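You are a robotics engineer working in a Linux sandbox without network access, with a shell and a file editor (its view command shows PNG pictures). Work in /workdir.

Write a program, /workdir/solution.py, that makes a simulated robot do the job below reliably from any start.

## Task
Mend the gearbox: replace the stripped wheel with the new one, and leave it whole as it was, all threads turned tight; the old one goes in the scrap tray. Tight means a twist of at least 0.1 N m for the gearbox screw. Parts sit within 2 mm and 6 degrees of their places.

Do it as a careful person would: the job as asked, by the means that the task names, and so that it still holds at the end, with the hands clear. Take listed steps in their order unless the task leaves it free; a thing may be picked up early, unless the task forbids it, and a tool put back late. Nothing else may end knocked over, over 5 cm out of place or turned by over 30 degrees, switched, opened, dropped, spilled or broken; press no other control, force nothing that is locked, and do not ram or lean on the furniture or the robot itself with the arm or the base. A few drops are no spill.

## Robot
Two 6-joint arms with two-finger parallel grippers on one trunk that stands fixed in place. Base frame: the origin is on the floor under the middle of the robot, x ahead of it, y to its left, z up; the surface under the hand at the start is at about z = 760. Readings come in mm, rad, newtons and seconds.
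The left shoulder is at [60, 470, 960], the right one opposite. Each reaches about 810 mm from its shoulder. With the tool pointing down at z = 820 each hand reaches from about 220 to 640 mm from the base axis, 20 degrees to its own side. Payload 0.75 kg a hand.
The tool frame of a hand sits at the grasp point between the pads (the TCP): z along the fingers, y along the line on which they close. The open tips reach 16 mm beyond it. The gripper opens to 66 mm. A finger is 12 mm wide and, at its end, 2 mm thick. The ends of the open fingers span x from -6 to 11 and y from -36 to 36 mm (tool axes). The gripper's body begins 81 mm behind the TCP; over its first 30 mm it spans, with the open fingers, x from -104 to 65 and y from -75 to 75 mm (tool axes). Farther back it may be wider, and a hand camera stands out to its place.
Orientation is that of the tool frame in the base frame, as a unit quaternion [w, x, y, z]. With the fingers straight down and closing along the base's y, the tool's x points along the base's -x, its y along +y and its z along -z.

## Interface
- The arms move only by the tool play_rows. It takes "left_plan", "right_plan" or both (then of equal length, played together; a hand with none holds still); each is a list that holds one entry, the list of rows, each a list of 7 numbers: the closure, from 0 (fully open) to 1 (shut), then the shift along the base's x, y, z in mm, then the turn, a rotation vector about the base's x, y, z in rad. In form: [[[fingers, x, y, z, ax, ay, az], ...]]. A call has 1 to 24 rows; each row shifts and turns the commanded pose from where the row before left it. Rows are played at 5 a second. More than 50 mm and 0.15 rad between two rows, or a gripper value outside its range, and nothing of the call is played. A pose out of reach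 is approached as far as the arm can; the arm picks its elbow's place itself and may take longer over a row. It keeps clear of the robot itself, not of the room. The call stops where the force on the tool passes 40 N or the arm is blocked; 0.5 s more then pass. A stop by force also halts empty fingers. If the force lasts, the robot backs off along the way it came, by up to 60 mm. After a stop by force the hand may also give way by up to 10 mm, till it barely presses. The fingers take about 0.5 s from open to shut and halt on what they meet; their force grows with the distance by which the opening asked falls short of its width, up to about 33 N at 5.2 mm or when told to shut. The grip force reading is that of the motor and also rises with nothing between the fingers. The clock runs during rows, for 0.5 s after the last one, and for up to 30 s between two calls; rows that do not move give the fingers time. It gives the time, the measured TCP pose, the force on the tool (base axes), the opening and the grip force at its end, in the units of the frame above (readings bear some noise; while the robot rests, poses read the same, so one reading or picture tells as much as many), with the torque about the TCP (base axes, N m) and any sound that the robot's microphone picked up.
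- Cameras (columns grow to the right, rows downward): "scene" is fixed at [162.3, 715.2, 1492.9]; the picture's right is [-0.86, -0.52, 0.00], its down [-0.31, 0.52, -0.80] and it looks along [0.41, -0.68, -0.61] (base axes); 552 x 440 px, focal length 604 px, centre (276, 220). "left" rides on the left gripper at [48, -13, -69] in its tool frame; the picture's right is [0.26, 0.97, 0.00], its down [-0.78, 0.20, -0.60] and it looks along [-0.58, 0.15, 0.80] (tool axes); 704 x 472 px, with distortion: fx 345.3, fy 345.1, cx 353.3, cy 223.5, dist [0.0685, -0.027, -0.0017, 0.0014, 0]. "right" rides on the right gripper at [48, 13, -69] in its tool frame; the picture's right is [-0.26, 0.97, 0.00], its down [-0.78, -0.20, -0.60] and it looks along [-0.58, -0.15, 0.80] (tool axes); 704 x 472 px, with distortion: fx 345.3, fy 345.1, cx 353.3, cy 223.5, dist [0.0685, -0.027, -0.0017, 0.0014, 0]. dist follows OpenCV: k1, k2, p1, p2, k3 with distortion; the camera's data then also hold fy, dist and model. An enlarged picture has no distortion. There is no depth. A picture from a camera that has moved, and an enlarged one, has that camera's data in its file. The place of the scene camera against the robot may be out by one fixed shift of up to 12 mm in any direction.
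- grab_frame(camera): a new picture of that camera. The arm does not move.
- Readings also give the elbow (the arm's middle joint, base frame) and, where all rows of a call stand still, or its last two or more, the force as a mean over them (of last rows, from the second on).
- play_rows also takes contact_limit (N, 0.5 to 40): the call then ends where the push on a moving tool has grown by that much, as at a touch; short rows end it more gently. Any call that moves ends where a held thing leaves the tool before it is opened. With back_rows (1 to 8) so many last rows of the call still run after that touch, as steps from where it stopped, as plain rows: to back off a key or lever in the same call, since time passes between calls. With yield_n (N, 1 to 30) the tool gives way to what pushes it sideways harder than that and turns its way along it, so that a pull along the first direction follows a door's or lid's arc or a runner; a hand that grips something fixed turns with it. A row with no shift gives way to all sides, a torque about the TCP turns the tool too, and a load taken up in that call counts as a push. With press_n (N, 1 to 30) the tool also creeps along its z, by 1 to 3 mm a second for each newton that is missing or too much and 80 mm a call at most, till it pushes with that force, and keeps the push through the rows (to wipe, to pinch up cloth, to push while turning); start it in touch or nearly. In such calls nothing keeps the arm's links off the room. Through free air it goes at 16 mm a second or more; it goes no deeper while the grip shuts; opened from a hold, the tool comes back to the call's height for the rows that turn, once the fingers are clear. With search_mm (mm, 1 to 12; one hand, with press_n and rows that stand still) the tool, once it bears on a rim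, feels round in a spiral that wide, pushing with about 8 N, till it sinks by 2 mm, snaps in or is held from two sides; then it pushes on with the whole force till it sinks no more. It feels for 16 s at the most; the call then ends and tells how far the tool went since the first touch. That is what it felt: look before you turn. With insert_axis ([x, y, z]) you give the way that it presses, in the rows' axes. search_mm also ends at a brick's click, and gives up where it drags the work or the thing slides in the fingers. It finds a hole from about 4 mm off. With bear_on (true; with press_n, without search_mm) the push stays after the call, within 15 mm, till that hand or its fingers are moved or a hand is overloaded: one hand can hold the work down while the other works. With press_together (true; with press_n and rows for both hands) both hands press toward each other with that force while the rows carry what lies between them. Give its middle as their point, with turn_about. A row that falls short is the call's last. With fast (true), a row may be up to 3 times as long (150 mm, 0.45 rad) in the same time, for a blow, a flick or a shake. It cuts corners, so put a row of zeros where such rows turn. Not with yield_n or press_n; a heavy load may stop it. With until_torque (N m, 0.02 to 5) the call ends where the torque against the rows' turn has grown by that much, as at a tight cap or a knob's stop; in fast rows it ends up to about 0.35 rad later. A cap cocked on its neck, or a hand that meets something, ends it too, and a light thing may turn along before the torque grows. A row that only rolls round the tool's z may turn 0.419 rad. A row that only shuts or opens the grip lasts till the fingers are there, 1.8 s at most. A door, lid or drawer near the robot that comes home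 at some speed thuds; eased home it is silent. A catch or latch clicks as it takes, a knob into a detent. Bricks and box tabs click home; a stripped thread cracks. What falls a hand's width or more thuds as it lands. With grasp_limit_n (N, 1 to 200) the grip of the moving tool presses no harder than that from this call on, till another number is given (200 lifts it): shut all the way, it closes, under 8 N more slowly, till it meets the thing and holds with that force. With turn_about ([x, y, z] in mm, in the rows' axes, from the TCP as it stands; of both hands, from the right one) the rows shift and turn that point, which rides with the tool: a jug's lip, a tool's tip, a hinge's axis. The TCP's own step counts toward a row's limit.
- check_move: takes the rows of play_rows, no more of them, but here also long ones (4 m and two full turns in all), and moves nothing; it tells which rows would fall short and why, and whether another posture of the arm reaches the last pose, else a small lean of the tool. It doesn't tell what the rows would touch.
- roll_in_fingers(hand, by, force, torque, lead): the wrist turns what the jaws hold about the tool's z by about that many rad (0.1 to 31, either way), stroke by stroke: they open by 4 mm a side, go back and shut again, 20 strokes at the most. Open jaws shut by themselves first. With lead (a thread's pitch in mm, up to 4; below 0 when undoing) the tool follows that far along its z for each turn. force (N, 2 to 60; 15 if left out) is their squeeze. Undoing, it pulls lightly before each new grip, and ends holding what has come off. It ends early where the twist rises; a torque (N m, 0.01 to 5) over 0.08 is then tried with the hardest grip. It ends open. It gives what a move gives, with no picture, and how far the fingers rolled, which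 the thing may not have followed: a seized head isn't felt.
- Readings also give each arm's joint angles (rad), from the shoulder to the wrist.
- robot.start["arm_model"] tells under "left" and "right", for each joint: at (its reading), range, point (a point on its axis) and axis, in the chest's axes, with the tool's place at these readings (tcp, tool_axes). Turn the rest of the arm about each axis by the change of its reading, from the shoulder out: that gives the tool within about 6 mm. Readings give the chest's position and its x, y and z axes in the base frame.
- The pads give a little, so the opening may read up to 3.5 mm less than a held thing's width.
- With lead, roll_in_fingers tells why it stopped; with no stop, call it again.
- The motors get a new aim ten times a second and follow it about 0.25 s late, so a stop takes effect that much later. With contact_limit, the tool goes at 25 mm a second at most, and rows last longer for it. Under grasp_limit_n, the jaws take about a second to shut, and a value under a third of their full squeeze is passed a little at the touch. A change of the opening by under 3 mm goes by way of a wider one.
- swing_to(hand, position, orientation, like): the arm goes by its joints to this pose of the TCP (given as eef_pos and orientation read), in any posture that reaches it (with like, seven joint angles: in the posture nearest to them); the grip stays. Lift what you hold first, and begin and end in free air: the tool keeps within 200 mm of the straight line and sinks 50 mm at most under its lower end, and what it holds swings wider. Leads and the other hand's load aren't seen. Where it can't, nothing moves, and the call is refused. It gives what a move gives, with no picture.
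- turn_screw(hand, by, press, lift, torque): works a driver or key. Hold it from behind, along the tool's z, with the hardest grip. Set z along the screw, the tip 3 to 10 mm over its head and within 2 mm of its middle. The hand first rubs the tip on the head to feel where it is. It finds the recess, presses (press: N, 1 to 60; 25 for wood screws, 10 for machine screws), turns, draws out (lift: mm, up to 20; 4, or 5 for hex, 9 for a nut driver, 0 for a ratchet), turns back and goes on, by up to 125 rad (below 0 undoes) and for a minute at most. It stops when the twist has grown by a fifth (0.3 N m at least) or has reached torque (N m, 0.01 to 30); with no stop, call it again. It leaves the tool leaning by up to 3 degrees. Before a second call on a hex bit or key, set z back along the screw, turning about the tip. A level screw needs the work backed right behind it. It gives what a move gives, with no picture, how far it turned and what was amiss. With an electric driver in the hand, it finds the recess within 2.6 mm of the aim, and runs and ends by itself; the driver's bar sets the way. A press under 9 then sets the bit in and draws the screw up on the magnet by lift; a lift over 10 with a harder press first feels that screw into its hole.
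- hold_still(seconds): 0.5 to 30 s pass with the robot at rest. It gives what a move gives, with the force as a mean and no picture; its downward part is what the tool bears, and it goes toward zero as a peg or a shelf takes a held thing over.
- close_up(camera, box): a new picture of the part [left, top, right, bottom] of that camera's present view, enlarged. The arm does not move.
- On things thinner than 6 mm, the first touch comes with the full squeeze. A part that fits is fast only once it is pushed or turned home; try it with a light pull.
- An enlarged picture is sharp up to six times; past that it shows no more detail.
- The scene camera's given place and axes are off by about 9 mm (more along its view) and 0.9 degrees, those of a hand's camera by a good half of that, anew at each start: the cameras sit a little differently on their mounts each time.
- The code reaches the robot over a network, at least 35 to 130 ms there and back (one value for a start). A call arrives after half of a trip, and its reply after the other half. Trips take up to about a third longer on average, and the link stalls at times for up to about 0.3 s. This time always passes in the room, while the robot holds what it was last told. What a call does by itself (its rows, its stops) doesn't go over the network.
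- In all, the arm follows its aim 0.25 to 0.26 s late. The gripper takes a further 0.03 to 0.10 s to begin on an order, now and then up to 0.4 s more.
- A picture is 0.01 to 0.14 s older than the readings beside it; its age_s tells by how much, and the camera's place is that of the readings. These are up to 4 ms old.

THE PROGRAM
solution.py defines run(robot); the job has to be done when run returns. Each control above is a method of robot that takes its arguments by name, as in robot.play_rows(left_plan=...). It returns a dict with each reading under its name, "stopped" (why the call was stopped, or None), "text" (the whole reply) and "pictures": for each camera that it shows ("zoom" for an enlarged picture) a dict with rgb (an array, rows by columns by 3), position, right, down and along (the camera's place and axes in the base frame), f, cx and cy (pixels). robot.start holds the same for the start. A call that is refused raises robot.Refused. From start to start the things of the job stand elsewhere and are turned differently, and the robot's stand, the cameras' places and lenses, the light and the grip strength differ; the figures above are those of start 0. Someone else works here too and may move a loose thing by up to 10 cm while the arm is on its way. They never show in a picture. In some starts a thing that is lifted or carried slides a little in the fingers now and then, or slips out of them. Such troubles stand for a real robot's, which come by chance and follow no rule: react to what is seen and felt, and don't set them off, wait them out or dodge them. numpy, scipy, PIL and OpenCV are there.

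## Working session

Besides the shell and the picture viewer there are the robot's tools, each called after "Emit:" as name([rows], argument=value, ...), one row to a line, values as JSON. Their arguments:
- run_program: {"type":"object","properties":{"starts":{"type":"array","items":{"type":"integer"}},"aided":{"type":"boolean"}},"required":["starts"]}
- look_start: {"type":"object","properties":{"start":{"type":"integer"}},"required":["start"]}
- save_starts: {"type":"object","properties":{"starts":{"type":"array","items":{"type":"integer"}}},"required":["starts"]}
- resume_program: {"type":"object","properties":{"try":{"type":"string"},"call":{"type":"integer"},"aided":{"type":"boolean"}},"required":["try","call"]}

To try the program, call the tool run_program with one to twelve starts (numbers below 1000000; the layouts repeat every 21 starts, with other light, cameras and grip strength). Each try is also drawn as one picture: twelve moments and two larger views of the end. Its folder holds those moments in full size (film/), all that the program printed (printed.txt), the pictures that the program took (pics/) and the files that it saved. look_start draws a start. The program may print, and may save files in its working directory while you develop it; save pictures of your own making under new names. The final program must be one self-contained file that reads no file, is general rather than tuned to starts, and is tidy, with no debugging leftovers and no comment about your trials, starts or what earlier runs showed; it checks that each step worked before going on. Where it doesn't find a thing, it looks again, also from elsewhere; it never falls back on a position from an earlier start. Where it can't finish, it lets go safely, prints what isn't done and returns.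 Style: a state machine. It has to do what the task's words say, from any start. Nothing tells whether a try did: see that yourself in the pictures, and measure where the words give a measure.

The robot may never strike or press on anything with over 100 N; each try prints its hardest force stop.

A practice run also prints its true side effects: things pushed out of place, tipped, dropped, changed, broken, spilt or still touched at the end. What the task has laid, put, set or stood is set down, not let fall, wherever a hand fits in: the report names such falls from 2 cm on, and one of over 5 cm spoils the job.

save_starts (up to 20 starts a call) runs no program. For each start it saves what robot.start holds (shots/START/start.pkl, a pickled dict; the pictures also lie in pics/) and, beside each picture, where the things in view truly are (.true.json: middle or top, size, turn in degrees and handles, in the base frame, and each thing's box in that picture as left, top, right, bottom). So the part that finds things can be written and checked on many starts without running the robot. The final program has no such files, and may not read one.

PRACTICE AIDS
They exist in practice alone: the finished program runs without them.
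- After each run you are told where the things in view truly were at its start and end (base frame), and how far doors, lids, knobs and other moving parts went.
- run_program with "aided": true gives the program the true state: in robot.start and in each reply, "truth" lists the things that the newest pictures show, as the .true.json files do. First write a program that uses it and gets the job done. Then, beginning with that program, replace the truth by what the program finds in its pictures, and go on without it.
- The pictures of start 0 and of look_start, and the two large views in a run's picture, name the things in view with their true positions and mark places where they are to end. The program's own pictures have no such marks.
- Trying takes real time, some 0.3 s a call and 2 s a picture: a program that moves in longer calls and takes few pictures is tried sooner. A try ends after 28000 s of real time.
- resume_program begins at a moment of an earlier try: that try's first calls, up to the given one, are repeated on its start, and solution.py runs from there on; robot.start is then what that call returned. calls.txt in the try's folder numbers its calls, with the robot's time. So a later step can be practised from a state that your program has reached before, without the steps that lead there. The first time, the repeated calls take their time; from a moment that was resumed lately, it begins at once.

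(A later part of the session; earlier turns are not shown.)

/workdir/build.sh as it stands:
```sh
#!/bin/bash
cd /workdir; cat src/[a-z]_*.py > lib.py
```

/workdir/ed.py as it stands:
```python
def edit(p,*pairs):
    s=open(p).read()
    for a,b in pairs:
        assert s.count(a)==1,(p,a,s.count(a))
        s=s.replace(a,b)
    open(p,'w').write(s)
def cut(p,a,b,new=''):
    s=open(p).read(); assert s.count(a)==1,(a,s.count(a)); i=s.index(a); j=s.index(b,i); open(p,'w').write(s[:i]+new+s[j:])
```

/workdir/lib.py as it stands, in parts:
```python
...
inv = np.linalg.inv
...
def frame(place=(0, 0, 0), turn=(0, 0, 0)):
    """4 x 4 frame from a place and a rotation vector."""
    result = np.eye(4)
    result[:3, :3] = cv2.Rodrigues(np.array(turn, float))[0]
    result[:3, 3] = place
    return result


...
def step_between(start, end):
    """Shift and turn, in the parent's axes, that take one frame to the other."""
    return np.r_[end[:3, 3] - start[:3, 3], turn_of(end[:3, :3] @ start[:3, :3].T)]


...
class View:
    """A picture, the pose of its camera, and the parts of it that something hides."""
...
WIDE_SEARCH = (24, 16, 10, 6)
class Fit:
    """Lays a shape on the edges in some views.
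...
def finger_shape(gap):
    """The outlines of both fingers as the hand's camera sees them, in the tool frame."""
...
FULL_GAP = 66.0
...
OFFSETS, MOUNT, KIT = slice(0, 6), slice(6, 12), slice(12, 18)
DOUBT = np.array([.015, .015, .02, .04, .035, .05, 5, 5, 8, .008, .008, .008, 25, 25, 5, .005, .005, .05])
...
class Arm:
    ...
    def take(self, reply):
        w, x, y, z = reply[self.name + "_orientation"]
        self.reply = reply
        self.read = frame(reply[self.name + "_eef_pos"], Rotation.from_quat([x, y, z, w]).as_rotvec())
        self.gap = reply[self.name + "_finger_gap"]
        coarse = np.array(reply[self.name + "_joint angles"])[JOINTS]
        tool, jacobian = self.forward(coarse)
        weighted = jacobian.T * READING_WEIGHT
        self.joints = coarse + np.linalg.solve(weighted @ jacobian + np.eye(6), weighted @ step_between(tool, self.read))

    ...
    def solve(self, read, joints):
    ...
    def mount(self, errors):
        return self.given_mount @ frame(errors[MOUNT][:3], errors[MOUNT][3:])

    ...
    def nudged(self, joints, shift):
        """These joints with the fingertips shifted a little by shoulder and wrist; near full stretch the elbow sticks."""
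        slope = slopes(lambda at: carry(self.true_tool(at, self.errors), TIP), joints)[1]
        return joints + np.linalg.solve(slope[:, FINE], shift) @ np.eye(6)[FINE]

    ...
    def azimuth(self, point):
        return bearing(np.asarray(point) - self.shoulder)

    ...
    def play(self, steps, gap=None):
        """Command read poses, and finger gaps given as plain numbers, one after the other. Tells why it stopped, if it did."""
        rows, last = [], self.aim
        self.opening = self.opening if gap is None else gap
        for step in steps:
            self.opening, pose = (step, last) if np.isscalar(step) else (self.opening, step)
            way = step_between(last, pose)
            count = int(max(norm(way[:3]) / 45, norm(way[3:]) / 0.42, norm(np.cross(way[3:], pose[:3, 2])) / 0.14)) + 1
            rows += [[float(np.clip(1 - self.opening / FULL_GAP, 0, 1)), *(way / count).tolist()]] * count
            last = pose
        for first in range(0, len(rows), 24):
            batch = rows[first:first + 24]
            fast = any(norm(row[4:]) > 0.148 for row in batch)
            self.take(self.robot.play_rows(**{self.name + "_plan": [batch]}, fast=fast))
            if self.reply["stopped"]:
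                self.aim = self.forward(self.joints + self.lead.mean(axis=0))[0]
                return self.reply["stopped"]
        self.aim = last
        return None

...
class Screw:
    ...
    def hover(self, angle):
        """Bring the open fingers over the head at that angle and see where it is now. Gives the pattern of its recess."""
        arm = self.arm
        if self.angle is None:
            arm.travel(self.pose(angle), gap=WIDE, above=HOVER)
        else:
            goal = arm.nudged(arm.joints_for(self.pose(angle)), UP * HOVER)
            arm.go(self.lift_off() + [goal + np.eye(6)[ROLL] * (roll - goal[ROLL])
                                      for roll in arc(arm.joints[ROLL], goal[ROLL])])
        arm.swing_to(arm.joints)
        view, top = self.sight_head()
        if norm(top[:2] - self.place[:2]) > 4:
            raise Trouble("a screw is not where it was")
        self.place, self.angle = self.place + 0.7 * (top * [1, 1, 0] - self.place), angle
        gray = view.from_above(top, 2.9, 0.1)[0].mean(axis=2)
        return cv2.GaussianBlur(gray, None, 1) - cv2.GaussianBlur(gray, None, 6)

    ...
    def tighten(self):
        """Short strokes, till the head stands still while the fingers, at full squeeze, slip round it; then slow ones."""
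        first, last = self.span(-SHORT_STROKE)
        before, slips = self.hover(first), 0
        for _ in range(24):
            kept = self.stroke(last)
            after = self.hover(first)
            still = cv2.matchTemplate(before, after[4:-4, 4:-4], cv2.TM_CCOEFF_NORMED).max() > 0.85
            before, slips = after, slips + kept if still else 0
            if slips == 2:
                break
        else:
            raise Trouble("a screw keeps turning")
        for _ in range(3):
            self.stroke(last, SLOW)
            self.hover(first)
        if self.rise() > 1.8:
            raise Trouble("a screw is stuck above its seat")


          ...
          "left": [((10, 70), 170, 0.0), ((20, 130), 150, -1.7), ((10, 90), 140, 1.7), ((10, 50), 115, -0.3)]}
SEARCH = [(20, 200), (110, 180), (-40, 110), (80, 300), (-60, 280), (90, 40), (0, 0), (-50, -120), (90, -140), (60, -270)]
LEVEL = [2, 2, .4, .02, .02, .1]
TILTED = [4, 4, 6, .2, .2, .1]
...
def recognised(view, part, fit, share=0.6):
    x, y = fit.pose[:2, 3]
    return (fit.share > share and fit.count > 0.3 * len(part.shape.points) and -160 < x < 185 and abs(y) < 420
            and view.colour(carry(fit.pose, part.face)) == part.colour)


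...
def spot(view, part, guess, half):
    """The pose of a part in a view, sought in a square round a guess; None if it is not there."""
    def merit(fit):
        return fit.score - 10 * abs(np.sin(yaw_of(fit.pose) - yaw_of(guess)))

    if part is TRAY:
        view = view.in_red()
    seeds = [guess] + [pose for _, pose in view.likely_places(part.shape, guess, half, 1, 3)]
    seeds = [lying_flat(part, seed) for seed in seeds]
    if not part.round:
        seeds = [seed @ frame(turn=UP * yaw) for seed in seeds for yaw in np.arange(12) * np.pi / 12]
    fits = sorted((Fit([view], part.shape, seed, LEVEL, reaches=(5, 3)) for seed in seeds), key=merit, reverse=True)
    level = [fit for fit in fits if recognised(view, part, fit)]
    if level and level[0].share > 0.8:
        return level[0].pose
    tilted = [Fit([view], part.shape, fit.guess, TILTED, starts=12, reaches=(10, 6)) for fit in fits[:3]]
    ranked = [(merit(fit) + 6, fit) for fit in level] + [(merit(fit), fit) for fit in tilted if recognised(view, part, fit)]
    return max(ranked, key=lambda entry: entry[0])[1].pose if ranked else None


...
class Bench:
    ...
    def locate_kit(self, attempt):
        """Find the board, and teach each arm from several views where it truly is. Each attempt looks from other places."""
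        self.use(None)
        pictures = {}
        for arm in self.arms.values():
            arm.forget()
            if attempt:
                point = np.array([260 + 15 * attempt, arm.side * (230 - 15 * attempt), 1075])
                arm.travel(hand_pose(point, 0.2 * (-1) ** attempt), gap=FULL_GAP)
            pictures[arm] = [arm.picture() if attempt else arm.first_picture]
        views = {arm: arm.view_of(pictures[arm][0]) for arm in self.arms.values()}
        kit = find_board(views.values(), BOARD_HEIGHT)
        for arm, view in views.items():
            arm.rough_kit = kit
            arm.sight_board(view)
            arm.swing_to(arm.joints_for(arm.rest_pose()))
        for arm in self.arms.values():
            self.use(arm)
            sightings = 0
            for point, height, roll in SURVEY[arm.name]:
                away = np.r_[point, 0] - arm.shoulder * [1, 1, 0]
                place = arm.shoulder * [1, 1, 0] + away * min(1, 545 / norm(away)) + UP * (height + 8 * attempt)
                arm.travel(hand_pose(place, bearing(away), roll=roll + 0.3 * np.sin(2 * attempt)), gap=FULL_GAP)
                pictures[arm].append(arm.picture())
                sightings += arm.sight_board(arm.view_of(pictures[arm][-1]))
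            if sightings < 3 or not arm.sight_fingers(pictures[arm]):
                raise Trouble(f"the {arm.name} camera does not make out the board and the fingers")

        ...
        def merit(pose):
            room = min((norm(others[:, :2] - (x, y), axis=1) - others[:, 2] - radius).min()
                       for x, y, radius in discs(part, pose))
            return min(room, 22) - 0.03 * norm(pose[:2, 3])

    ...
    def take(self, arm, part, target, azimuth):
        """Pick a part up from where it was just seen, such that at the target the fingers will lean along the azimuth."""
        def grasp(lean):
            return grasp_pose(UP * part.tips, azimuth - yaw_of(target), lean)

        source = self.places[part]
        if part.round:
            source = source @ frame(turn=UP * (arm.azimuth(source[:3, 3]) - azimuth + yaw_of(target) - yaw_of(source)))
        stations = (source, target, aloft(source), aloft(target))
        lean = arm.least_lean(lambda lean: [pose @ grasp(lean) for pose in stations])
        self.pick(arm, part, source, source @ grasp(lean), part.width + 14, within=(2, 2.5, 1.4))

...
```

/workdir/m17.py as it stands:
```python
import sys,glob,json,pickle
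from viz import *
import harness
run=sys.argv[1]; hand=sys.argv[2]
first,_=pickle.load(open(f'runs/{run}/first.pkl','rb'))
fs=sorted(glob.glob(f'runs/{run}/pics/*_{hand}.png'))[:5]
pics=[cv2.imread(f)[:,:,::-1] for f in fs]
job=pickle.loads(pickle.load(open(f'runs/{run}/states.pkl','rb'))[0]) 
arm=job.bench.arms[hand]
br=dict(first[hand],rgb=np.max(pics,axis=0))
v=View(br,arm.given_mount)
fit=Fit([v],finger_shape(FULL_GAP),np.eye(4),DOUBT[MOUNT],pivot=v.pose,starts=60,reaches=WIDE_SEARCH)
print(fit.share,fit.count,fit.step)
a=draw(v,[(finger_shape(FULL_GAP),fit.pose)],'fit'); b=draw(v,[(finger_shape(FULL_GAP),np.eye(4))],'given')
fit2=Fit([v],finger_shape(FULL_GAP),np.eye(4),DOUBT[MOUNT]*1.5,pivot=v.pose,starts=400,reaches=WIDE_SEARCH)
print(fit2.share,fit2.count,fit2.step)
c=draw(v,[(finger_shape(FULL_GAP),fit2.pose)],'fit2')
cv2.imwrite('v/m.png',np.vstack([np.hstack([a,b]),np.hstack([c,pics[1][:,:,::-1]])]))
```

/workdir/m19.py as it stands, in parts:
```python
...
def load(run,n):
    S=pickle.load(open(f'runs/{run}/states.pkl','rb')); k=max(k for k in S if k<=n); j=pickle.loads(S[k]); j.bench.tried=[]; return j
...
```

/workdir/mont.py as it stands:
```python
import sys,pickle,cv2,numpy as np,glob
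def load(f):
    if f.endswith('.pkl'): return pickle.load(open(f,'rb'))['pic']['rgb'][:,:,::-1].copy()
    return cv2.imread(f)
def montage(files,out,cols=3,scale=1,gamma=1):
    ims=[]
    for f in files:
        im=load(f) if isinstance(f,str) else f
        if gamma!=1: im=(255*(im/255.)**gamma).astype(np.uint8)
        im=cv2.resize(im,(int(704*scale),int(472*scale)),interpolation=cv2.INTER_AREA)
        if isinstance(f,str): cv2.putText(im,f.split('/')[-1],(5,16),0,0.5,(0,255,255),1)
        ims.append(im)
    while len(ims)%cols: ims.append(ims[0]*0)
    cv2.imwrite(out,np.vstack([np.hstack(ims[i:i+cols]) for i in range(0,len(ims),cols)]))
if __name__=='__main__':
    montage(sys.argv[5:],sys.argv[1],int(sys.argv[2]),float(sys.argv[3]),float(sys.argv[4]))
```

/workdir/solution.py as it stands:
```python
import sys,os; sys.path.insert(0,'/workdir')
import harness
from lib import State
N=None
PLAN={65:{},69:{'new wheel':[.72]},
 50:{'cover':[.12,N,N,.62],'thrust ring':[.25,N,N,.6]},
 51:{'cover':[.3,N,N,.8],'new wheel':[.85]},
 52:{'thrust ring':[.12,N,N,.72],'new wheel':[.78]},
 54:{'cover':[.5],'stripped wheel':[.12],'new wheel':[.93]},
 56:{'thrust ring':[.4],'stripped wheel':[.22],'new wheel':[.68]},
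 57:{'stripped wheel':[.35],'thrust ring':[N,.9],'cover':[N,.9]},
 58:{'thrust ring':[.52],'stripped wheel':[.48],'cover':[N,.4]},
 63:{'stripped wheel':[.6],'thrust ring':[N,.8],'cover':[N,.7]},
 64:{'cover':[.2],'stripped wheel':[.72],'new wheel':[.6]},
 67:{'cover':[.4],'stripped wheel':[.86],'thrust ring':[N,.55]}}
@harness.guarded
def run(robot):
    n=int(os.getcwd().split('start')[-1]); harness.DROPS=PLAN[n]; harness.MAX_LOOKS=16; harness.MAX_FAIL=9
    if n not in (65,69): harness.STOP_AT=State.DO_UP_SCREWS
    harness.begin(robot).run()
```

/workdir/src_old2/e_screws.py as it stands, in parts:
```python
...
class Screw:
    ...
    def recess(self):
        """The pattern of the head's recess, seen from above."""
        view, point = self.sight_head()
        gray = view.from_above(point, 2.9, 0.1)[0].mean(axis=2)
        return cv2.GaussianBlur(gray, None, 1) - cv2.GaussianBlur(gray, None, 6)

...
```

```bash
cd /workdir; cat > /tmp/e3.py <<'E'
from ed import *
edit('src/d_arm.py',
("        self.joints = coarse + np.linalg.solve(weighted @ jacobian + np.eye(6), weighted @ step_between(tool, self.read))",
 "        miss = step_between(tool, self.read)\n        self.joints = coarse + np.linalg.solve(weighted @ jacobian + np.eye(6), weighted @ miss)"),
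("These joints with the fingertips shifted a little by shoulder and wrist; near full stretch the elbow sticks.","These joints with the fingertips shifted a little by shoulder and wrist; a stretched elbow sticks."),
("Command read poses, and finger gaps given as plain numbers, one after the other. Tells why it stopped, if it did.","Command read poses, and finger gaps (plain numbers), one after the other. Tells why it stopped, if so."))
edit('src/e_screws.py',
("Bring the open fingers over the head at that angle and see where it is now. Gives the pattern of its recess.","Bring the open fingers over the head at that angle and see where it is. Gives the look of its recess."),
("Short strokes, till the head stands still while the fingers, at full squeeze, slip round it; then slow ones.","Short strokes, till the fingers at full squeeze slip round the standing head; then slow ones."))
edit('src/f_job.py',
("(90, 40), (0, 0), (-50, -120), (90, -140), (60, -270)]","(90, 40), (0, 0),\n          (-50, -120), (90, -140), (60, -270)]"),
("    ranked = [(merit(fit) + 6, fit) for fit in level] + [(merit(fit), fit) for fit in tilted if recognised(view, part, fit)]",
 "    ranked = [(merit(fit) + 6, fit) for fit in level]\n    ranked += [(merit(fit), fit) for fit in tilted if recognised(view, part, fit)]"),
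("Find the board, and teach each arm from several views where it truly is. Each attempt looks from other places.","Find the board, and teach each arm where it truly is. Each attempt looks from other places."),
("Pick a part up from where it was just seen, such that at the target the fingers will lean along the azimuth.","Pick a part up where it was just seen, such that at the target the fingers lean along the azimuth."))
s=open('src/a_geometry.py').read()
open('src/a_geometry.py','w').write('''"""Mend the gearbox: swap its stripped wheel for the new one, and screw the cover down again.

The hands' cameras match a model of the kit's board, which tells each arm where it truly is. The
screws are turned between the fingertips and stay hanging in the cover. Every part is looked for
before it is taken, and looked at again once it is in its place. Lengths are in mm, angles in rad.
"""
'''+s)
E
PYTHONPATH=. python3 /tmp/e3.py; ./build.sh; awk 'length>120{print FILENAME":"FNR": "$0}' src/*.py; python3 m19.py | head -5; python3 m17.py 047_start65 right; sed -i 's/starts=60,reaches/starts=400,reaches/' m17.py; time python3 m17.py 047_start65 right; cp lib.py solution.py; python3 -c "import solution"
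```

```text
047_start63 (79.1,-163.7,32.1 y-101.8 t64.7)
   12 0 merit -12.5 lean 5 toward 150 rel 60 roll 1.07 room 21.8 3.4 (97.7,-272.0,20.9 y-60.9 t28.5) roll 1.29 0.8s
   12 0 merit -15.7 lean 27 toward 77 rel 60 roll 0.35 room 17.6 11.9 (97.7,-272.0,20.9 y-88.4 t28.5) roll 1.29 0.8s
   12 0 merit -17.3 lean 35 toward 118 rel 38 roll -2.84 room 20.4 7.8 (93.7,-273.6,16.9 y178.0 t20.3) roll -0.79 0.9s
   12 0 merit -22.0 lean 5 toward 150 rel 60 roll -2.06 room 16.8 6.8 (92.6,-279.8,27.2 y-159.7 t42.8) roll -0.80 0.9s
0.9296875 119 [  2.75  -4.64 -13.12   0.     0.01   0.  ]
0.9609375 123 [  2.55  -4.34 -13.22   0.01   0.01   0.  ]
0.921875 118 [  2.75  -4.66 -13.11   0.     0.01   0.  ]
0.9609375 123 [  2.55  -4.34 -13.22   0.01   0.01   0.  ]
real	0m12.649s
user	0m12.690s
sys	0m0.143s
```

```bash
cd /workdir; cat > m20.py <<'E'
import sys,glob,json,pickle,time
from viz import *
import harness
rng=np.random.default_rng(1); shape=finger_shape(FULL_GAP)
opts={'400':dict(starts=400,reaches=WIDE_SEARCH),'200w':dict(starts=200,reaches=(60,40,24,16,10,6)),'80w':dict(starts=80,reaches=(60,40,24,16,10,6))}
res={k:[] for k in opts}; T={k:0 for k in opts}
for run in sorted(glob.glob('runs/047_start*'))[::2]:
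  first,_=pickle.load(open(f'{run}/first.pkl','rb')); S=pickle.load(open(f'{run}/states.pkl','rb')); job=pickle.loads(S[max(S)])
  for hand in ('left','right'):
    fs=sorted(glob.glob(f'{run}/pics/*_{hand}.png'))[:5]
    pics=[cv2.imread(f)[:,:,::-1] for f in fs]; arm=job.bench.arms[hand]
    if len(arm.sightings)<8: continue
    br=dict(first[hand],rgb=np.max(pics,axis=0))
    for k in range(2):
        e=np.r_[rng.normal(0,5,2),(-1)**k*rng.uniform(14,22),rng.normal(0,.007,3)]
        v=View(br,arm.mount(arm.errors)@inv(frame(e[:3],e[3:])))
        for name,o in opts.items():
            t=time.time(); f=Fit([v],shape,np.eye(4),DOUBT[MOUNT],pivot=v.pose,**o); T[name]+=time.time()-t; res[name].append(f.share)
for k in opts: print(k,np.round(res[k],2),'%.1fs'%(T[k]/len(res[k])))
E
python3 m20.py
```

```text
400 [1.   1.   1.   1.   1.   1.   1.   1.   1.   1.   1.   1.   0.98 0.98 1.   1.   0.99 0.99 0.99 0.99 1.   1.   1.   1.  ] 6.0s
200w [1.   1.   1.   1.   1.   1.   1.   1.   1.   1.   1.   1.   0.98 0.98 1.   1.   0.99 0.99 0.99 0.99 1.   1.   1.   1.  ] 4.6s
80w [1.   1.   1.   1.   1.   1.   1.   1.   1.   1.   1.   1.   0.98 0.98 1.   1.   0.99 0.99 0.99 0.99 1.   1.   1.   1.  ] 1.9s
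```

```bash
cd /workdir; python3 - <<'E'
from ed import *
edit('src/d_arm.py',("starts=400,\n                  reaches=WIDE_SEARCH)","starts=200,\n                  reaches=(60, 40, *WIDE_SEARCH))"))
E
./build.sh; cp lib.py solution.py; python3 -c "import solution"; grep -n "print(" solution.py
```

```text
1472:                    print(f"setting down: {trouble}")
1523:                print(f"{self.state.value}: {trouble}")
1528:        print("The gearbox is mended.")
1535:        print("Not done: " + "; ".join(state.value for state in states[states.index(self.state):-1]))
1539:            print(f"{State.CLEAR.value}: {trouble}")
```

Emit:
run_program(starts=[100,101,102,103,104,105,106,107,108,109,110,111])

```text
start 100: the program ran to its end; ended at 1235 s after 769 calls; force stops 0; side effects: none; picture: runs/048_start100/film.png
truly, at the start (base frame, mm): wheel middle [451.0, 425.0, 786.0], turned -140.0 degrees; gearbox cover middle [405.0, 140.0, 824.0], turned -125.0 degrees; gearbox screw middle [437.0, 185.0, 812.0], turned -90.0 degrees; gearbox screw middle [374.0, 95.0, 812.0], turned -90.0 degrees; scrap top [500.0, -130.0, 776.0], turned -90.0 degrees; yellow stubby screwdriver middle [375.0, -111.0, 820.0], turned 96.0 degrees; spare wiper motor middle [423.0, 81.0, 802.0], turned -90.0 degrees; gearbox kit board middle [445.0, 120.0, 784.0], turned -90.0 degrees; scrap tray middle [500.0, -130.0, 785.0], turned -90.0 degrees; red motor switch middle [638.0, -111.0, 878.0], turned to 12.0 degrees (shut -12.0, open 12.0); black switch box middle [638.0, -110.0, 865.0], turned -90.0 degrees; red battery lead middle [693.0, 50.0, 880.0]; red supply lead middle [650.0, -250.0, 861.0]; red crocodile clip middle [759.0, 22.0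, 963.0], turned -85.0 degrees; black battery lead middle [751.0, -127.0, 895.0]
truly, at the end (base frame, mm): gearbox cover middle [405.0, 139.0, 824.0], turned -124.0 degrees; gearbox screw middle [436.0, 184.0, 812.0], turned 25.0 degrees; gearbox screw middle [373.0, 94.0, 812.0], turned 40.0 degrees; stripped wheel middle [499.0, -132.0, 790.0], turned -61.0 degrees; scrap top [501.0, -131.0, 776.0], turned -90.0 degrees; yellow stubby screwdriver middle [375.0, -112.0, 820.0], turned 96.0 degrees; gearbox kit board middle [446.0, 119.0, 784.0], turned -90.0 degrees; spare wiper motor middle [423.0, 80.0, 802.0], turned -90.0 degrees; scrap tray middle [501.0, -131.0, 785.0], turned -90.0 degrees; red supply lead middle [650.0, -250.0, 861.0]; black test lead middle [669.0, -344.0, 871.0]; red motor switch middle [638.0, -111.0, 878.0], turned to 12.0 degrees (shut -12.0, open 12.0); black switch box middle [638.0, -110.0, 865.0], turned -90.0 degrees; white sensor cable middle [711.0, -397.0, 872.0]; black crocodile clip middle [717.0, -295.0, 886.0], turned -90.0 degrees
truly, parts that move: red motor switch turns from -12 (shut) to 12 (open) degrees: 12 at the start, 12 to 12 on the way, 12 at the end; yellow pointer turns from 0 (shut) to 140 (open) degrees: 97 at the start, 97 to 97 on the way, 97 at the end
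The gearbox is mended.

start 101: the program ran to its end; ended at 1121 s after 737 calls; force stops 0; side effects: none; picture: runs/048_start101/film.png
truly, at the start (base frame, mm): wheel middle [371.0, 264.0, 786.0], turned 135.0 degrees; gearbox cover middle [355.0, 90.0, 824.0], turned -125.0 degrees; gearbox screw middle [387.0, 135.0, 812.0], turned -90.0 degrees; gearbox screw middle [324.0, 45.0, 812.0], turned -90.0 degrees; scrap top [450.0, -180.0, 776.0], turned -90.0 degrees; yellow stubby screwdriver middle [325.0, -161.0, 820.0], turned 96.0 degrees; spare wiper motor middle [373.0, 31.0, 802.0], turned -90.0 degrees; scrap tray middle [450.0, -180.0, 785.0], turned -90.0 degrees; gearbox kit board middle [395.0, 70.0, 784.0], turned -90.0 degrees; red motor switch middle [588.0, -160.0, 878.0], turned to 12.0 degrees (shut -12.0, open 12.0); black switch box middle [588.0, -160.0, 865.0], turned -90.0 degrees; red battery lead middle [643.0, 0.0, 880.0]; gearbox leaflet middle [676.0, 376.0, 893.0], turned -86.0 degrees; red crocodile clip middle [709.0, -28.0, 963.0], turned -85.0 degrees; red supply lead middle [600.0, -300.0, 861.0]; black battery lead middle [701.0, -177.0, 895.0]
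truly, at the end (base frame, mm): gearbox cover middle [355.0, 88.0, 824.0], turned -125.0 degrees; gearbox screw middle [386.0, 134.0, 812.0], turned -123.0 degrees; gearbox screw middle [323.0, 44.0, 812.0], turned 176.0 degrees; stripped wheel middle [448.0, -182.0, 790.0], turned -62.0 degrees; scrap top [451.0, -181.0, 776.0], turned -90.0 degrees; yellow stubby screwdriver middle [325.0, -162.0, 820.0], turned 96.0 degrees; scrap tray middle [451.0, -181.0, 785.0], turned -90.0 degrees; red supply lead middle [600.0, -300.0, 861.0]; black test lead middle [619.0, -393.0, 871.0]; red motor switch middle [588.0, -160.0, 878.0], turned to 12.0 degrees (shut -12.0, open 12.0); black switch box middle [588.0, -160.0, 865.0], turned -90.0 degrees; black crocodile clip middle [667.0, -345.0, 886.0], turned -90.0 degrees; gearbox kit board middle [396.0, 69.0, 784.0], turned -90.0 degrees; white sensor cable middle [661.0, -447.0, 872.0]; yellow pointer middle [687.0, -290.0, 901.0], turned to 97.0 degrees (shut 0.0, open 140.0); spare wiper motor middle [373.0, 30.0, 802.0], turned -90.0 degrees
truly, parts that move: red motor switch turns from -12 (shut) to 12 (open) degrees: 12 at the start, 12 to 12 on the way, 12 at the end; yellow pointer turns from 0 (shut) to 140 (open) degrees: 97 at the start, 97 to 97 on the way, 97 at the end
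fit the cover: the left arm was stopped: stopped in row 7 (left hand): the held thing left the tool; the commanded pose is now the measured one
The gearbox is mended.

start 102: the program ran to its end; ended at 1181 s after 756 calls; force stops 0; side effects: none; picture: runs/048_start102/film.png
truly, at the start (base frame, mm): wheel middle [340.0, 209.0, 786.0], turned -9.0 degrees; gearbox cover middle [405.0, 90.0, 824.0], turned -125.0 degrees; gearbox screw middle [437.0, 135.0, 812.0], turned -90.0 degrees; gearbox screw middle [374.0, 45.0, 812.0], turned -90.0 degrees; scrap top [500.0, -180.0, 776.0], turned -90.0 degrees; yellow stubby screwdriver middle [375.0, -161.0, 820.0], turned 96.0 degrees; spare wiper motor middle [423.0, 31.0, 802.0], turned -90.0 degrees; gearbox kit board middle [445.0, 70.0, 784.0], turned -90.0 degrees; scrap tray middle [500.0, -180.0, 785.0], turned -90.0 degrees; red motor switch middle [638.0, -160.0, 878.0], turned to 12.0 degrees (shut -12.0, open 12.0); black switch box middle [638.0, -160.0, 865.0], turned -90.0 degrees; red battery lead middle [693.0, 0.0, 880.0]
truly, at the end (base frame, mm): gearbox cover middle [405.0, 88.0, 824.0], turned -125.0 degrees; gearbox screw middle [436.0, 134.0, 812.0], turned 48.0 degrees; gearbox screw middle [373.0, 44.0, 812.0], turned -17.0 degrees; stripped wheel middle [498.0, -183.0, 790.0], turned -59.0 degrees; scrap top [501.0, -181.0, 776.0], turned -90.0 degrees; yellow stubby screwdriver middle [375.0, -162.0, 820.0], turned 96.0 degrees; scrap tray middle [501.0, -181.0, 785.0], turned -90.0 degrees; red supply lead middle [650.0, -300.0, 861.0]; gearbox kit board middle [446.0, 69.0, 784.0], turned -90.0 degrees; black test lead middle [669.0, -393.0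, 871.0]; spare wiper motor middle [423.0, 30.0, 802.0], turned -90.0 degrees; red motor switch middle [638.0, -160.0, 878.0], turned to 12.0 degrees (shut -12.0, open 12.0); black switch box middle [638.0, -160.0, 865.0], turned -90.0 degrees; gearbox leaflet middle [713.0, 383.0, 893.0], turned -93.0 degrees
truly, parts that move: red motor switch turns from -12 (shut) to 12 (open) degrees: 12 at the start, 12 to 12 on the way, 12 at the end; yellow pointer turns from 0 (shut) to 140 (open) degrees: 97 at the start, 97 to 97 on the way, 97 at the end
The gearbox is mended.

start 103: the program ran to its end; ended at 1146 s after 748 calls; force stops 0; side effects: none; picture: runs/048_start103/film.png
truly, at the start (base frame, mm): wheel middle [462.0, 422.0, 786.0], turned -113.0 degrees; gearbox cover middle [405.0, 140.0, 824.0], turned -125.0 degrees; gearbox screw middle [437.0, 185.0, 812.0], turned -90.0 degrees; gearbox screw middle [374.0, 95.0, 812.0], turned -90.0 degrees; scrap top [500.0, -130.0, 776.0], turned -90.0 degrees; yellow stubby screwdriver middle [375.0, -111.0, 820.0], turned 96.0 degrees; spare wiper motor middle [423.0, 81.0, 802.0], turned -90.0 degrees; gearbox leaflet middle [724.0, 419.0, 893.0], turned -83.0 degrees; gearbox kit board middle [445.0, 120.0, 784.0], turned -90.0 degrees; scrap tray middle [500.0, -130.0, 785.0], turned -90.0 degrees; red motor switch middle [638.0, -110.0, 878.0], turned to 12.0 degrees (shut -12.0, open 12.0); black switch box middle [638.0, -110.0, 865.0], turned -90.0 degrees; red battery lead middle [693.0, 50.0, 880.0]
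truly, at the end (base frame, mm): gearbox cover middle [405.0, 139.0, 824.0], turned -125.0 degrees; gearbox screw middle [437.0, 184.0, 812.0], turned 43.0 degrees; gearbox screw middle [374.0, 94.0, 812.0], turned 53.0 degrees; stripped wheel middle [498.0, -132.0, 790.0], turned -61.0 degrees; scrap top [501.0, -131.0, 776.0], turned -90.0 degrees; yellow stubby screwdriver middle [375.0, -112.0, 820.0], turned 96.0 degrees; gearbox kit board middle [446.0, 119.0, 784.0], turned -90.0 degrees; spare wiper motor middle [423.0, 79.0, 802.0], turned -90.0 degrees; scrap tray middle [501.0, -131.0, 785.0], turned -90.0 degrees; red supply lead middle [650.0, -250.0, 861.0]; black test lead middle [669.0, -343.0, 871.0]; red motor switch middle [638.0, -110.0, 878.0], turned to 12.0 degrees (shut -12.0, open 12.0); white sensor cable middle [711.0, -397.0, 872.0]; black switch box middle [638.0, -110.0, 865.0], turned -90.0 degrees; black crocodile clip middle [717.0, -295.0, 886.0], turned -90.0 degrees
truly, parts that move: red motor switch turns from -12 (shut) to 12 (open) degrees: 12 at the start, 12 to 12 on the way, 12 at the end; yellow pointer turns from 0 (shut) to 140 (open) degrees: 97 at the start, 97 to 97 on the way, 97 at the end
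take off the cover: something is in the way of the cover
fit the cover: the left arm was stopped: stopped in row 7 (left hand): the held thing left the tool; the commanded pose is now the measured one
The gearbox is mended.

start 104: the program ran to its end; ended at 1407 s after 850 calls; force stops 0; side effects: none; picture: runs/048_start104/film.png
truly, at the start (base frame, mm): wheel middle [501.0, 236.0, 786.0], turned -169.0 degrees; gearbox cover middle [455.0, 40.0, 824.0], turned -125.0 degrees; gearbox screw middle [487.0, 85.0, 812.0], turned -90.0 degrees; gearbox screw middle [424.0, -5.0, 812.0], turned -90.0 degrees; scrap top [550.0, -230.0, 776.0], turned -90.0 degrees; yellow stubby screwdriver middle [425.0, -211.0, 820.0], turned 96.0 degrees; spare wiper motor middle [473.0, -19.0, 802.0], turned -90.0 degrees; gearbox kit board middle [495.0, 20.0, 784.0], turned -90.0 degrees; scrap tray middle [550.0, -230.0, 785.0], turned -90.0 degrees; red motor switch middle [688.0, -211.0, 878.0], turned to 12.0 degrees (shut -12.0, open 12.0); black switch box middle [688.0, -210.0, 865.0], turned -90.0 degrees; red battery lead middle [743.0, -50.0, 880.0]
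truly, at the end (base frame, mm): gearbox cover middle [456.0, 38.0, 824.0], turned -126.0 degrees; gearbox screw middle [487.0, 83.0, 812.0], turned 55.0 degrees; gearbox screw middle [424.0, -7.0, 812.0], turned 102.0 degrees; stripped wheel middle [548.0, -232.0, 790.0], turned -53.0 degrees; scrap top [551.0, -231.0, 776.0], turned -90.0 degrees; yellow stubby screwdriver middle [425.0, -212.0, 820.0], turned 96.0 degrees; scrap tray middle [551.0, -231.0, 785.0], turned -90.0 degrees; red supply lead middle [700.0, -350.0, 861.0]; red motor switch middle [688.0, -211.0, 878.0], turned to 12.0 degrees (shut -12.0, open 12.0); black switch box middle [688.0, -210.0, 865.0], turned -90.0 degrees; spare wiper motor middle [473.0, -21.0, 802.0], turned -90.0 degrees
truly, parts that move: red motor switch turns from -12 (shut) to 12 (open) degrees: 12 at the start, 12 to 12 on the way, 12 at the end; yellow pointer turns from 0 (shut) to 140 (open) degrees: 97 at the start, 97 to 97 on the way, 97 at the end
fit the new wheel: the new wheel has left the fingers
fit the new wheel: the new wheel has left the fingers
The gearbox is mended.

start 105: the program ran to its end; ended at 1101 s after 695 calls; force stops 0; side effects: none; picture: runs/048_start105/film.png
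truly, at the start (base frame, mm): wheel middle [479.0, 178.0, 786.0], turned 69.0 degrees; gearbox cover middle [405.0, -10.0, 824.0], turned -125.0 degrees; gearbox screw middle [437.0, 35.0, 812.0], turned -90.0 degrees; gearbox screw middle [374.0, -55.0, 812.0], turned -90.0 degrees; scrap top [500.0, -280.0, 776.0], turned -90.0 degrees; gearbox kit board middle [445.0, -30.0, 784.0], turned -90.0 degrees; spare wiper motor middle [423.0, -69.0, 802.0], turned -90.0 degrees; yellow stubby screwdriver middle [375.0, -261.0, 820.0], turned 96.0 degrees; scrap tray middle [500.0, -280.0, 785.0], turned -90.0 degrees; red battery lead middle [693.0, -100.0, 880.0]; gearbox leaflet middle [724.0, 256.0, 893.0], turned -91.0 degrees; red motor switch middle [638.0, -261.0, 878.0], turned to 12.0 degrees (shut -12.0, open 12.0)
truly, at the end (base frame, mm): gearbox cover middle [406.0, -10.0, 824.0], turned -126.0 degrees; gearbox screw middle [438.0, 35.0, 812.0], turned 177.0 degrees; gearbox screw middle [374.0, -54.0, 811.0], turned -155.0 degrees; stripped wheel middle [497.0, -282.0, 790.0], turned -55.0 degrees; scrap top [500.0, -280.0, 776.0], turned -90.0 degrees; yellow stubby screwdriver middle [375.0, -261.0, 820.0], turned 96.0 degrees; scrap tray middle [500.0, -280.0, 785.0], turned -90.0 degrees; red motor switch middle [638.0, -261.0, 878.0], turned to 12.0 degrees (shut -12.0, open 12.0); spare wiper motor middle [424.0, -69.0, 802.0], turned -91.0 degrees; black switch box middle [638.0, -260.0, 865.0], turned -90.0 degrees; red supply lead middle [650.0, -400.0, 861.0]; black test lead middle [669.0, -494.0, 871.0]; gearbox kit board middle [446.0, -30.0, 784.0], turned -90.0 degrees; black crocodile clip middle [717.0, -445.0, 886.0], turned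 -90.0 degrees
truly, parts that move: red motor switch turns from -12 (shut) to 12 (open) degrees: 12 at the start, 12 to 12 on the way, 12 at the end; yellow pointer turns from 0 (shut) to 140 (open) degrees: 97 at the start, 97 to 97 on the way, 97 at the end
The gearbox is mended.

start 106: the program ran to its end; ended at 1062 s after 653 calls; force stops 0; side effects: none; picture: runs/048_start106/film.png
truly, at the start (base frame, mm): wheel middle [407.0, 101.0, 786.0], turned 125.0 degrees; gearbox cover middle [405.0, -60.0, 824.0], turned -125.0 degrees; gearbox screw middle [437.0, -15.0, 812.0], turned -90.0 degrees; gearbox screw middle [374.0, -105.0, 812.0], turned -90.0 degrees; scrap top [500.0, -330.0, 776.0], turned -90.0 degrees; yellow stubby screwdriver middle [375.0, -311.0, 820.0], turned 96.0 degrees; spare wiper motor middle [423.0, -119.0, 802.0], turned -90.0 degrees; gearbox kit board middle [445.0, -80.0, 784.0], turned -90.0 degrees; scrap tray middle [500.0, -330.0, 785.0], turned -90.0 degrees; red motor switch middle [638.0, -311.0, 878.0], turned to 12.0 degrees (shut -12.0, open 12.0); black switch box middle [638.0, -310.0, 865.0], turned -90.0 degrees; red battery lead middle [693.0, -150.0, 880.0]; red supply lead middle [650.0, -450.0, 861.0]; red crocodile clip middle [758.0, -178.0, 963.0], turned -85.0 degrees
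truly, at the end (base frame, mm): gearbox cover middle [406.0, -56.0, 824.0], turned -125.0 degrees; gearbox screw middle [437.0, -12.0, 812.0], turned 143.0 degrees; gearbox screw middle [373.0, -102.0, 811.0], turned 173.0 degrees; stripped wheel middle [499.0, -330.0, 790.0], turned -49.0 degrees; scrap top [500.0, -329.0, 776.0], turned -90.0 degrees; yellow stubby screwdriver middle [375.0, -311.0, 820.0], turned 96.0 degrees; scrap tray middle [500.0, -329.0, 785.0], turned -90.0 degrees; spare wiper motor middle [423.0, -116.0, 802.0], turned -90.0 degrees; red motor switch middle [638.0, -311.0, 878.0], turned to 12.0 degrees (shut -12.0, open 12.0); black switch box middle [638.0, -310.0, 865.0], turned -90.0 degrees; gearbox kit board middle [445.0, -79.0, 784.0], turned -90.0 degrees; red supply lead middle [650.0, -450.0, 861.0]
truly, parts that move: red motor switch turns from -12 (shut) to 12 (open) degrees: 12 at the start, 12 to 12 on the way, 12 at the end; yellow pointer turns from 0 (shut) to 140 (open) degrees: 97 at the start, 97 to 97 on the way, 97 at the end
The gearbox is mended.

start 107: the program ran to its end; ended at 1181 s after 700 calls; force stops 0; side effects: none; picture: runs/048_start107/film.png
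truly, at the start (base frame, mm): wheel middle [447.0, 164.0, 786.0], turned 82.0 degrees; gearbox cover middle [455.0, -60.0, 824.0], turned -125.0 degrees; gearbox screw middle [487.0, -15.0, 812.0], turned -90.0 degrees; gearbox screw middle [424.0, -105.0, 812.0], turned -90.0 degrees; scrap top [550.0, -330.0, 776.0], turned -90.0 degrees; yellow stubby screwdriver middle [425.0, -311.0, 820.0], turned 96.0 degrees; spare wiper motor middle [473.0, -119.0, 802.0], turned -90.0 degrees; gearbox kit board middle [495.0, -80.0, 784.0], turned -90.0 degrees; scrap tray middle [550.0, -330.0, 785.0], turned -90.0 degrees; red motor switch middle [688.0, -311.0, 878.0], turned to 12.0 degrees (shut -12.0, open 12.0); black switch box middle [688.0, -310.0, 865.0], turned -90.0 degrees; red battery lead middle [743.0, -150.0, 880.0]; red supply lead middle [700.0, -450.0, 861.0]; red crocodile clip middle [808.0, -178.0, 963.0], turned -85.0 degrees
truly, at the end (base frame, mm): gearbox cover middle [456.0, -56.0, 824.0], turned -126.0 degrees; gearbox screw middle [487.0, -12.0, 812.0], turned -133.0 degrees; gearbox screw middle [424.0, -102.0, 812.0], turned -155.0 degrees; stripped wheel middle [551.0, -330.0, 790.0], turned -47.0 degrees; scrap top [550.0, -330.0, 776.0], turned -90.0 degrees; yellow stubby screwdriver middle [425.0, -311.0, 820.0], turned 96.0 degrees; scrap tray middle [550.0, -330.0, 785.0], turned -90.0 degrees; spare wiper motor middle [473.0, -116.0, 802.0], turned -90.0 degrees; red motor switch middle [688.0, -311.0, 878.0], turned to 12.0 degrees (shut -12.0, open 12.0); black switch box middle [688.0, -310.0, 865.0], turned -90.0 degrees; gearbox kit board middle [495.0, -80.0, 784.0], turned -90.0 degrees; red supply lead middle [700.0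, -450.0, 861.0]
truly, parts that move: red motor switch turns from -12 (shut) to 12 (open) degrees: 12 at the start, 12 to 12 on the way, 12 at the end; yellow pointer turns from 0 (shut) to 140 (open) degrees: 97 at the start, 97 to 97 on the way, 97 at the end
The gearbox is mended.

start 108: the program ran to its end; ended at 1119 s after 731 calls; force stops 0; side effects: none; picture: runs/048_start108/film.png
truly, at the start (base frame, mm): wheel middle [361.0, 225.0, 786.0], turned 8.0 degrees; gearbox cover middle [355.0, 90.0, 824.0], turned -125.0 degrees; gearbox screw middle [387.0, 135.0, 812.0], turned -90.0 degrees; gearbox screw middle [324.0, 45.0, 812.0], turned -90.0 degrees; scrap top [450.0, -180.0, 776.0], turned -90.0 degrees; yellow stubby screwdriver middle [325.0, -161.0, 820.0], turned 96.0 degrees; spare wiper motor middle [373.0, 31.0, 802.0], turned -90.0 degrees; scrap tray middle [450.0, -180.0, 785.0], turned -90.0 degrees; red motor switch middle [588.0, -161.0, 878.0], turned to 12.0 degrees (shut -12.0, open 12.0); black switch box middle [588.0, -160.0, 865.0], turned -90.0 degrees; gearbox kit board middle [395.0, 70.0, 784.0], turned -90.0 degrees; red supply lead middle [600.0, -300.0, 861.0]; red battery lead middle [643.0, 0.0, 880.0]; black battery lead middle [701.0, -177.0, 895.0]; yellow pointer middle [687.0, -290.0, 901.0], turned to 97.0 degrees (shut 0.0, open 140.0); loose-ended white wire middle [704.0, -224.0, 880.0]
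truly, at the end (base frame, mm): gearbox cover middle [355.0, 88.0, 824.0], turned -125.0 degrees; gearbox screw middle [386.0, 134.0, 812.0], turned -1.0 degrees; gearbox screw middle [323.0, 44.0, 812.0], turned 96.0 degrees; stripped wheel middle [448.0, -182.0, 790.0], turned -62.0 degrees; scrap top [450.0, -181.0, 776.0], turned -90.0 degrees; yellow stubby screwdriver middle [325.0, -162.0, 820.0], turned 96.0 degrees; red supply lead middle [600.0, -300.0, 861.0]; scrap tray middle [450.0, -181.0, 785.0], turned -90.0 degrees; black test lead middle [619.0, -394.0, 871.0]; red motor switch middle [588.0, -161.0, 878.0], turned to 12.0 degrees (shut -12.0, open 12.0); black switch box middle [588.0, -160.0, 865.0], turned -90.0 degrees; black crocodile clip middle [667.0, -345.0, 886.0], turned -90.0 degrees; gearbox kit board middle [395.0, 69.0, 784.0], turned -90.0 degrees; white sensor cable middle [661.0, -447.0, 872.0]; yellow pointer middle [687.0, -290.0, 901.0], turned to 97.0 degrees (shut 0.0, open 140.0); spare wiper motor middle [373.0, 29.0, 802.0], turned -90.0 degrees
truly, parts that move: red motor switch turns from -12 (shut) to 12 (open) degrees: 12 at the start, 12 to 12 on the way, 12 at the end; yellow pointer turns from 0 (shut) to 140 (open) degrees: 97 at the start, 97 to 97 on the way, 97 at the end
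The gearbox is mended.

start 109: the program ran to its end; ended at 1093 s after 689 calls; force stops 0; side effects: none; picture: runs/048_start109/film.png
truly, at the start (base frame, mm): wheel middle [480.0, 292.0, 786.0], turned 99.0 degrees; gearbox cover middle [355.0, 40.0, 824.0], turned -125.0 degrees; gearbox screw middle [387.0, 85.0, 812.0], turned -90.0 degrees; gearbox screw middle [324.0, -5.0, 812.0], turned -90.0 degrees; scrap top [450.0, -230.0, 776.0], turned -90.0 degrees; yellow stubby screwdriver middle [325.0, -211.0, 820.0], turned 96.0 degrees; spare wiper motor middle [373.0, -19.0, 802.0], turned -90.0 degrees; gearbox kit board middle [395.0, 20.0, 784.0], turned -90.0 degrees; scrap tray middle [450.0, -230.0, 785.0], turned -90.0 degrees; red motor switch middle [588.0, -211.0, 878.0], turned to 12.0 degrees (shut -12.0, open 12.0); black switch box middle [588.0, -210.0, 865.0], turned -90.0 degrees; red battery lead middle [643.0, -50.0, 880.0]; red crocodile clip middle [709.0, -78.0, 963.0], turned -85.0 degrees; gearbox leaflet middle [660.0, 303.0, 893.0], turned -92.0 degrees
truly, at the end (base frame, mm): gearbox cover middle [356.0, 41.0, 824.0], turned -126.0 degrees; gearbox screw middle [388.0, 86.0, 812.0], turned 101.0 degrees; gearbox screw middle [324.0, -3.0, 812.0], turned -40.0 degrees; stripped wheel middle [450.0, -231.0, 790.0], turned -61.0 degrees; scrap top [450.0, -230.0, 776.0], turned -90.0 degrees; yellow stubby screwdriver middle [325.0, -211.0, 820.0], turned 96.0 degrees; scrap tray middle [450.0, -230.0, 785.0], turned -90.0 degrees; red supply lead middle [600.0, -350.0, 861.0]; red motor switch middle [588.0, -211.0, 878.0], turned to 12.0 degrees (shut -12.0, open 12.0); black switch box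 middle [588.0, -210.0, 865.0], turned -90.0 degrees; black test lead middle [619.0, -444.0, 871.0]; black crocodile clip middle [667.0, -395.0, 886.0], turned -90.0 degrees; yellow pointer middle [687.0, -340.0, 901.0], turned to 97.0 degrees (shut 0.0, open 140.0); gearbox leaflet middle [660.0, 303.0, 893.0], turned -92.0 degrees; spare wiper motor middle [373.0, -18.0, 802.0], turned -90.0 degrees; black crocodile clip middle [696.0, -372.0, 893.0], turned -90.0 degrees
truly, parts that move: red motor switch turns from -12 (shut) to 12 (open) degrees: 12 at the start, 12 to 12 on the way, 12 at the end; yellow pointer turns from 0 (shut) to 140 (open) degrees: 97 at the start, 97 to 97 on the way, 97 at the end
The gearbox is mended.

start 110: the program ran to its end; ended at 1259 s after 775 calls; force stops 0; side effects: none; picture: runs/048_start110/film.png
truly, at the start (base frame, mm): wheel middle [568.0, 354.0, 783.0], turned -16.0 degrees; gearbox cover middle [455.0, 40.0, 824.0], turned -125.0 degrees; gearbox screw middle [424.0, -5.0, 812.0], turned -90.0 degrees; scrap top [550.0, -230.0, 776.0], turned -90.0 degrees; yellow stubby screwdriver middle [425.0, -211.0, 820.0], turned 96.0 degrees; spare wiper motor middle [473.0, -19.0, 802.0], turned -90.0 degrees; gearbox kit board middle [495.0, 20.0, 784.0], turned -90.0 degrees; scrap tray middle [550.0, -230.0, 785.0], turned -90.0 degrees; red motor switch middle [688.0, -211.0, 878.0], turned to 12.0 degrees (shut -12.0, open 12.0); black switch box middle [688.0, -210.0, 865.0], turned -90.0 degrees; gearbox leaflet middle [754.0, 316.0, 893.0], turned -93.0 degrees
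truly, at the end (base frame, mm): gearbox cover middle [456.0, 40.0, 824.0], turned -126.0 degrees; gearbox screw middle [488.0, 85.0, 812.0], turned -168.0 degrees; gearbox screw middle [424.0, -4.0, 812.0], turned -8.0 degrees; stripped wheel middle [548.0, -231.0, 790.0], turned -57.0 degrees; scrap top [550.0, -230.0, 776.0], turned -90.0 degrees; yellow stubby screwdriver middle [425.0, -211.0, 820.0], turned 96.0 degrees; scrap tray middle [550.0, -230.0, 785.0], turned -90.0 degrees; red supply lead middle [700.0, -350.0, 861.0]; red motor switch middle [688.0, -211.0, 878.0], turned to 12.0 degrees (shut -12.0, open 12.0); black switch box middle [688.0, -210.0, 865.0], turned -90.0 degrees; spare wiper motor middle [474.0, -19.0, 802.0], turned -91.0 degrees
truly, parts that move: red motor switch turns from -12 (shut) to 12 (open) degrees: 12 at the start, 12 to 12 on the way, 12 at the end; yellow pointer turns from 0 (shut) to 140 (open) degrees: 97 at the start, 97 to 97 on the way, 97 at the end
The gearbox is mended.

start 111: the program ran to its end; ended at 1148 s after 713 calls; force stops 0; side effects: none; picture: runs/048_start111/film.png
truly, at the start (base frame, mm): wheel middle [448.0, 145.0, 786.0], turned -11.0 degrees; gearbox cover middle [455.0, -60.0, 824.0], turned -125.0 degrees; gearbox screw middle [487.0, -15.0, 812.0], turned -90.0 degrees; gearbox screw middle [424.0, -105.0, 812.0], turned -90.0 degrees; scrap top [550.0, -330.0, 776.0], turned -90.0 degrees; yellow stubby screwdriver middle [425.0, -311.0, 820.0], turned 96.0 degrees; spare wiper motor middle [473.0, -119.0, 802.0], turned -90.0 degrees; gearbox kit board middle [495.0, -80.0, 784.0], turned -90.0 degrees; scrap tray middle [550.0, -330.0, 785.0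], turned -90.0 degrees; red motor switch middle [688.0, -311.0, 878.0], turned to 12.0 degrees (shut -12.0, open 12.0); black switch box middle [688.0, -310.0, 865.0], turned -90.0 degrees
truly, at the end (base frame, mm): gearbox cover middle [456.0, -56.0, 824.0], turned -126.0 degrees; gearbox screw middle [487.0, -12.0, 812.0], turned -39.0 degrees; gearbox screw middle [424.0, -102.0, 812.0], turned -8.0 degrees; stripped wheel middle [549.0, -330.0, 790.0], turned -49.0 degrees; scrap top [550.0, -330.0, 776.0], turned -90.0 degrees; yellow stubby screwdriver middle [425.0, -311.0, 820.0], turned 96.0 degrees; scrap tray middle [550.0, -330.0, 785.0], turned -90.0 degrees; spare wiper motor middle [473.0, -116.0, 802.0], turned -90.0 degrees; red motor switch middle [688.0, -311.0, 878.0], turned to 12.0 degrees (shut -12.0, open 12.0); black switch box middle [688.0, -310.0, 865.0], turned -90.0 degrees; gearbox kit board middle [496.0, -79.0, 784.0], turned -90.0 degrees; red supply lead middle [700.0, -450.0, 861.0]
truly, parts that move: red motor switch turns from -12 (shut) to 12 (open) degrees: 12 at the start, 12 to 12 on the way, 12 at the end; yellow pointer turns from 0 (shut) to 140 (open) degrees: 97 at the start, 97 to 97 on the way, 97 at the end
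fit the new wheel: the new wheel does not go down to its place
The gearbox is mended.
```

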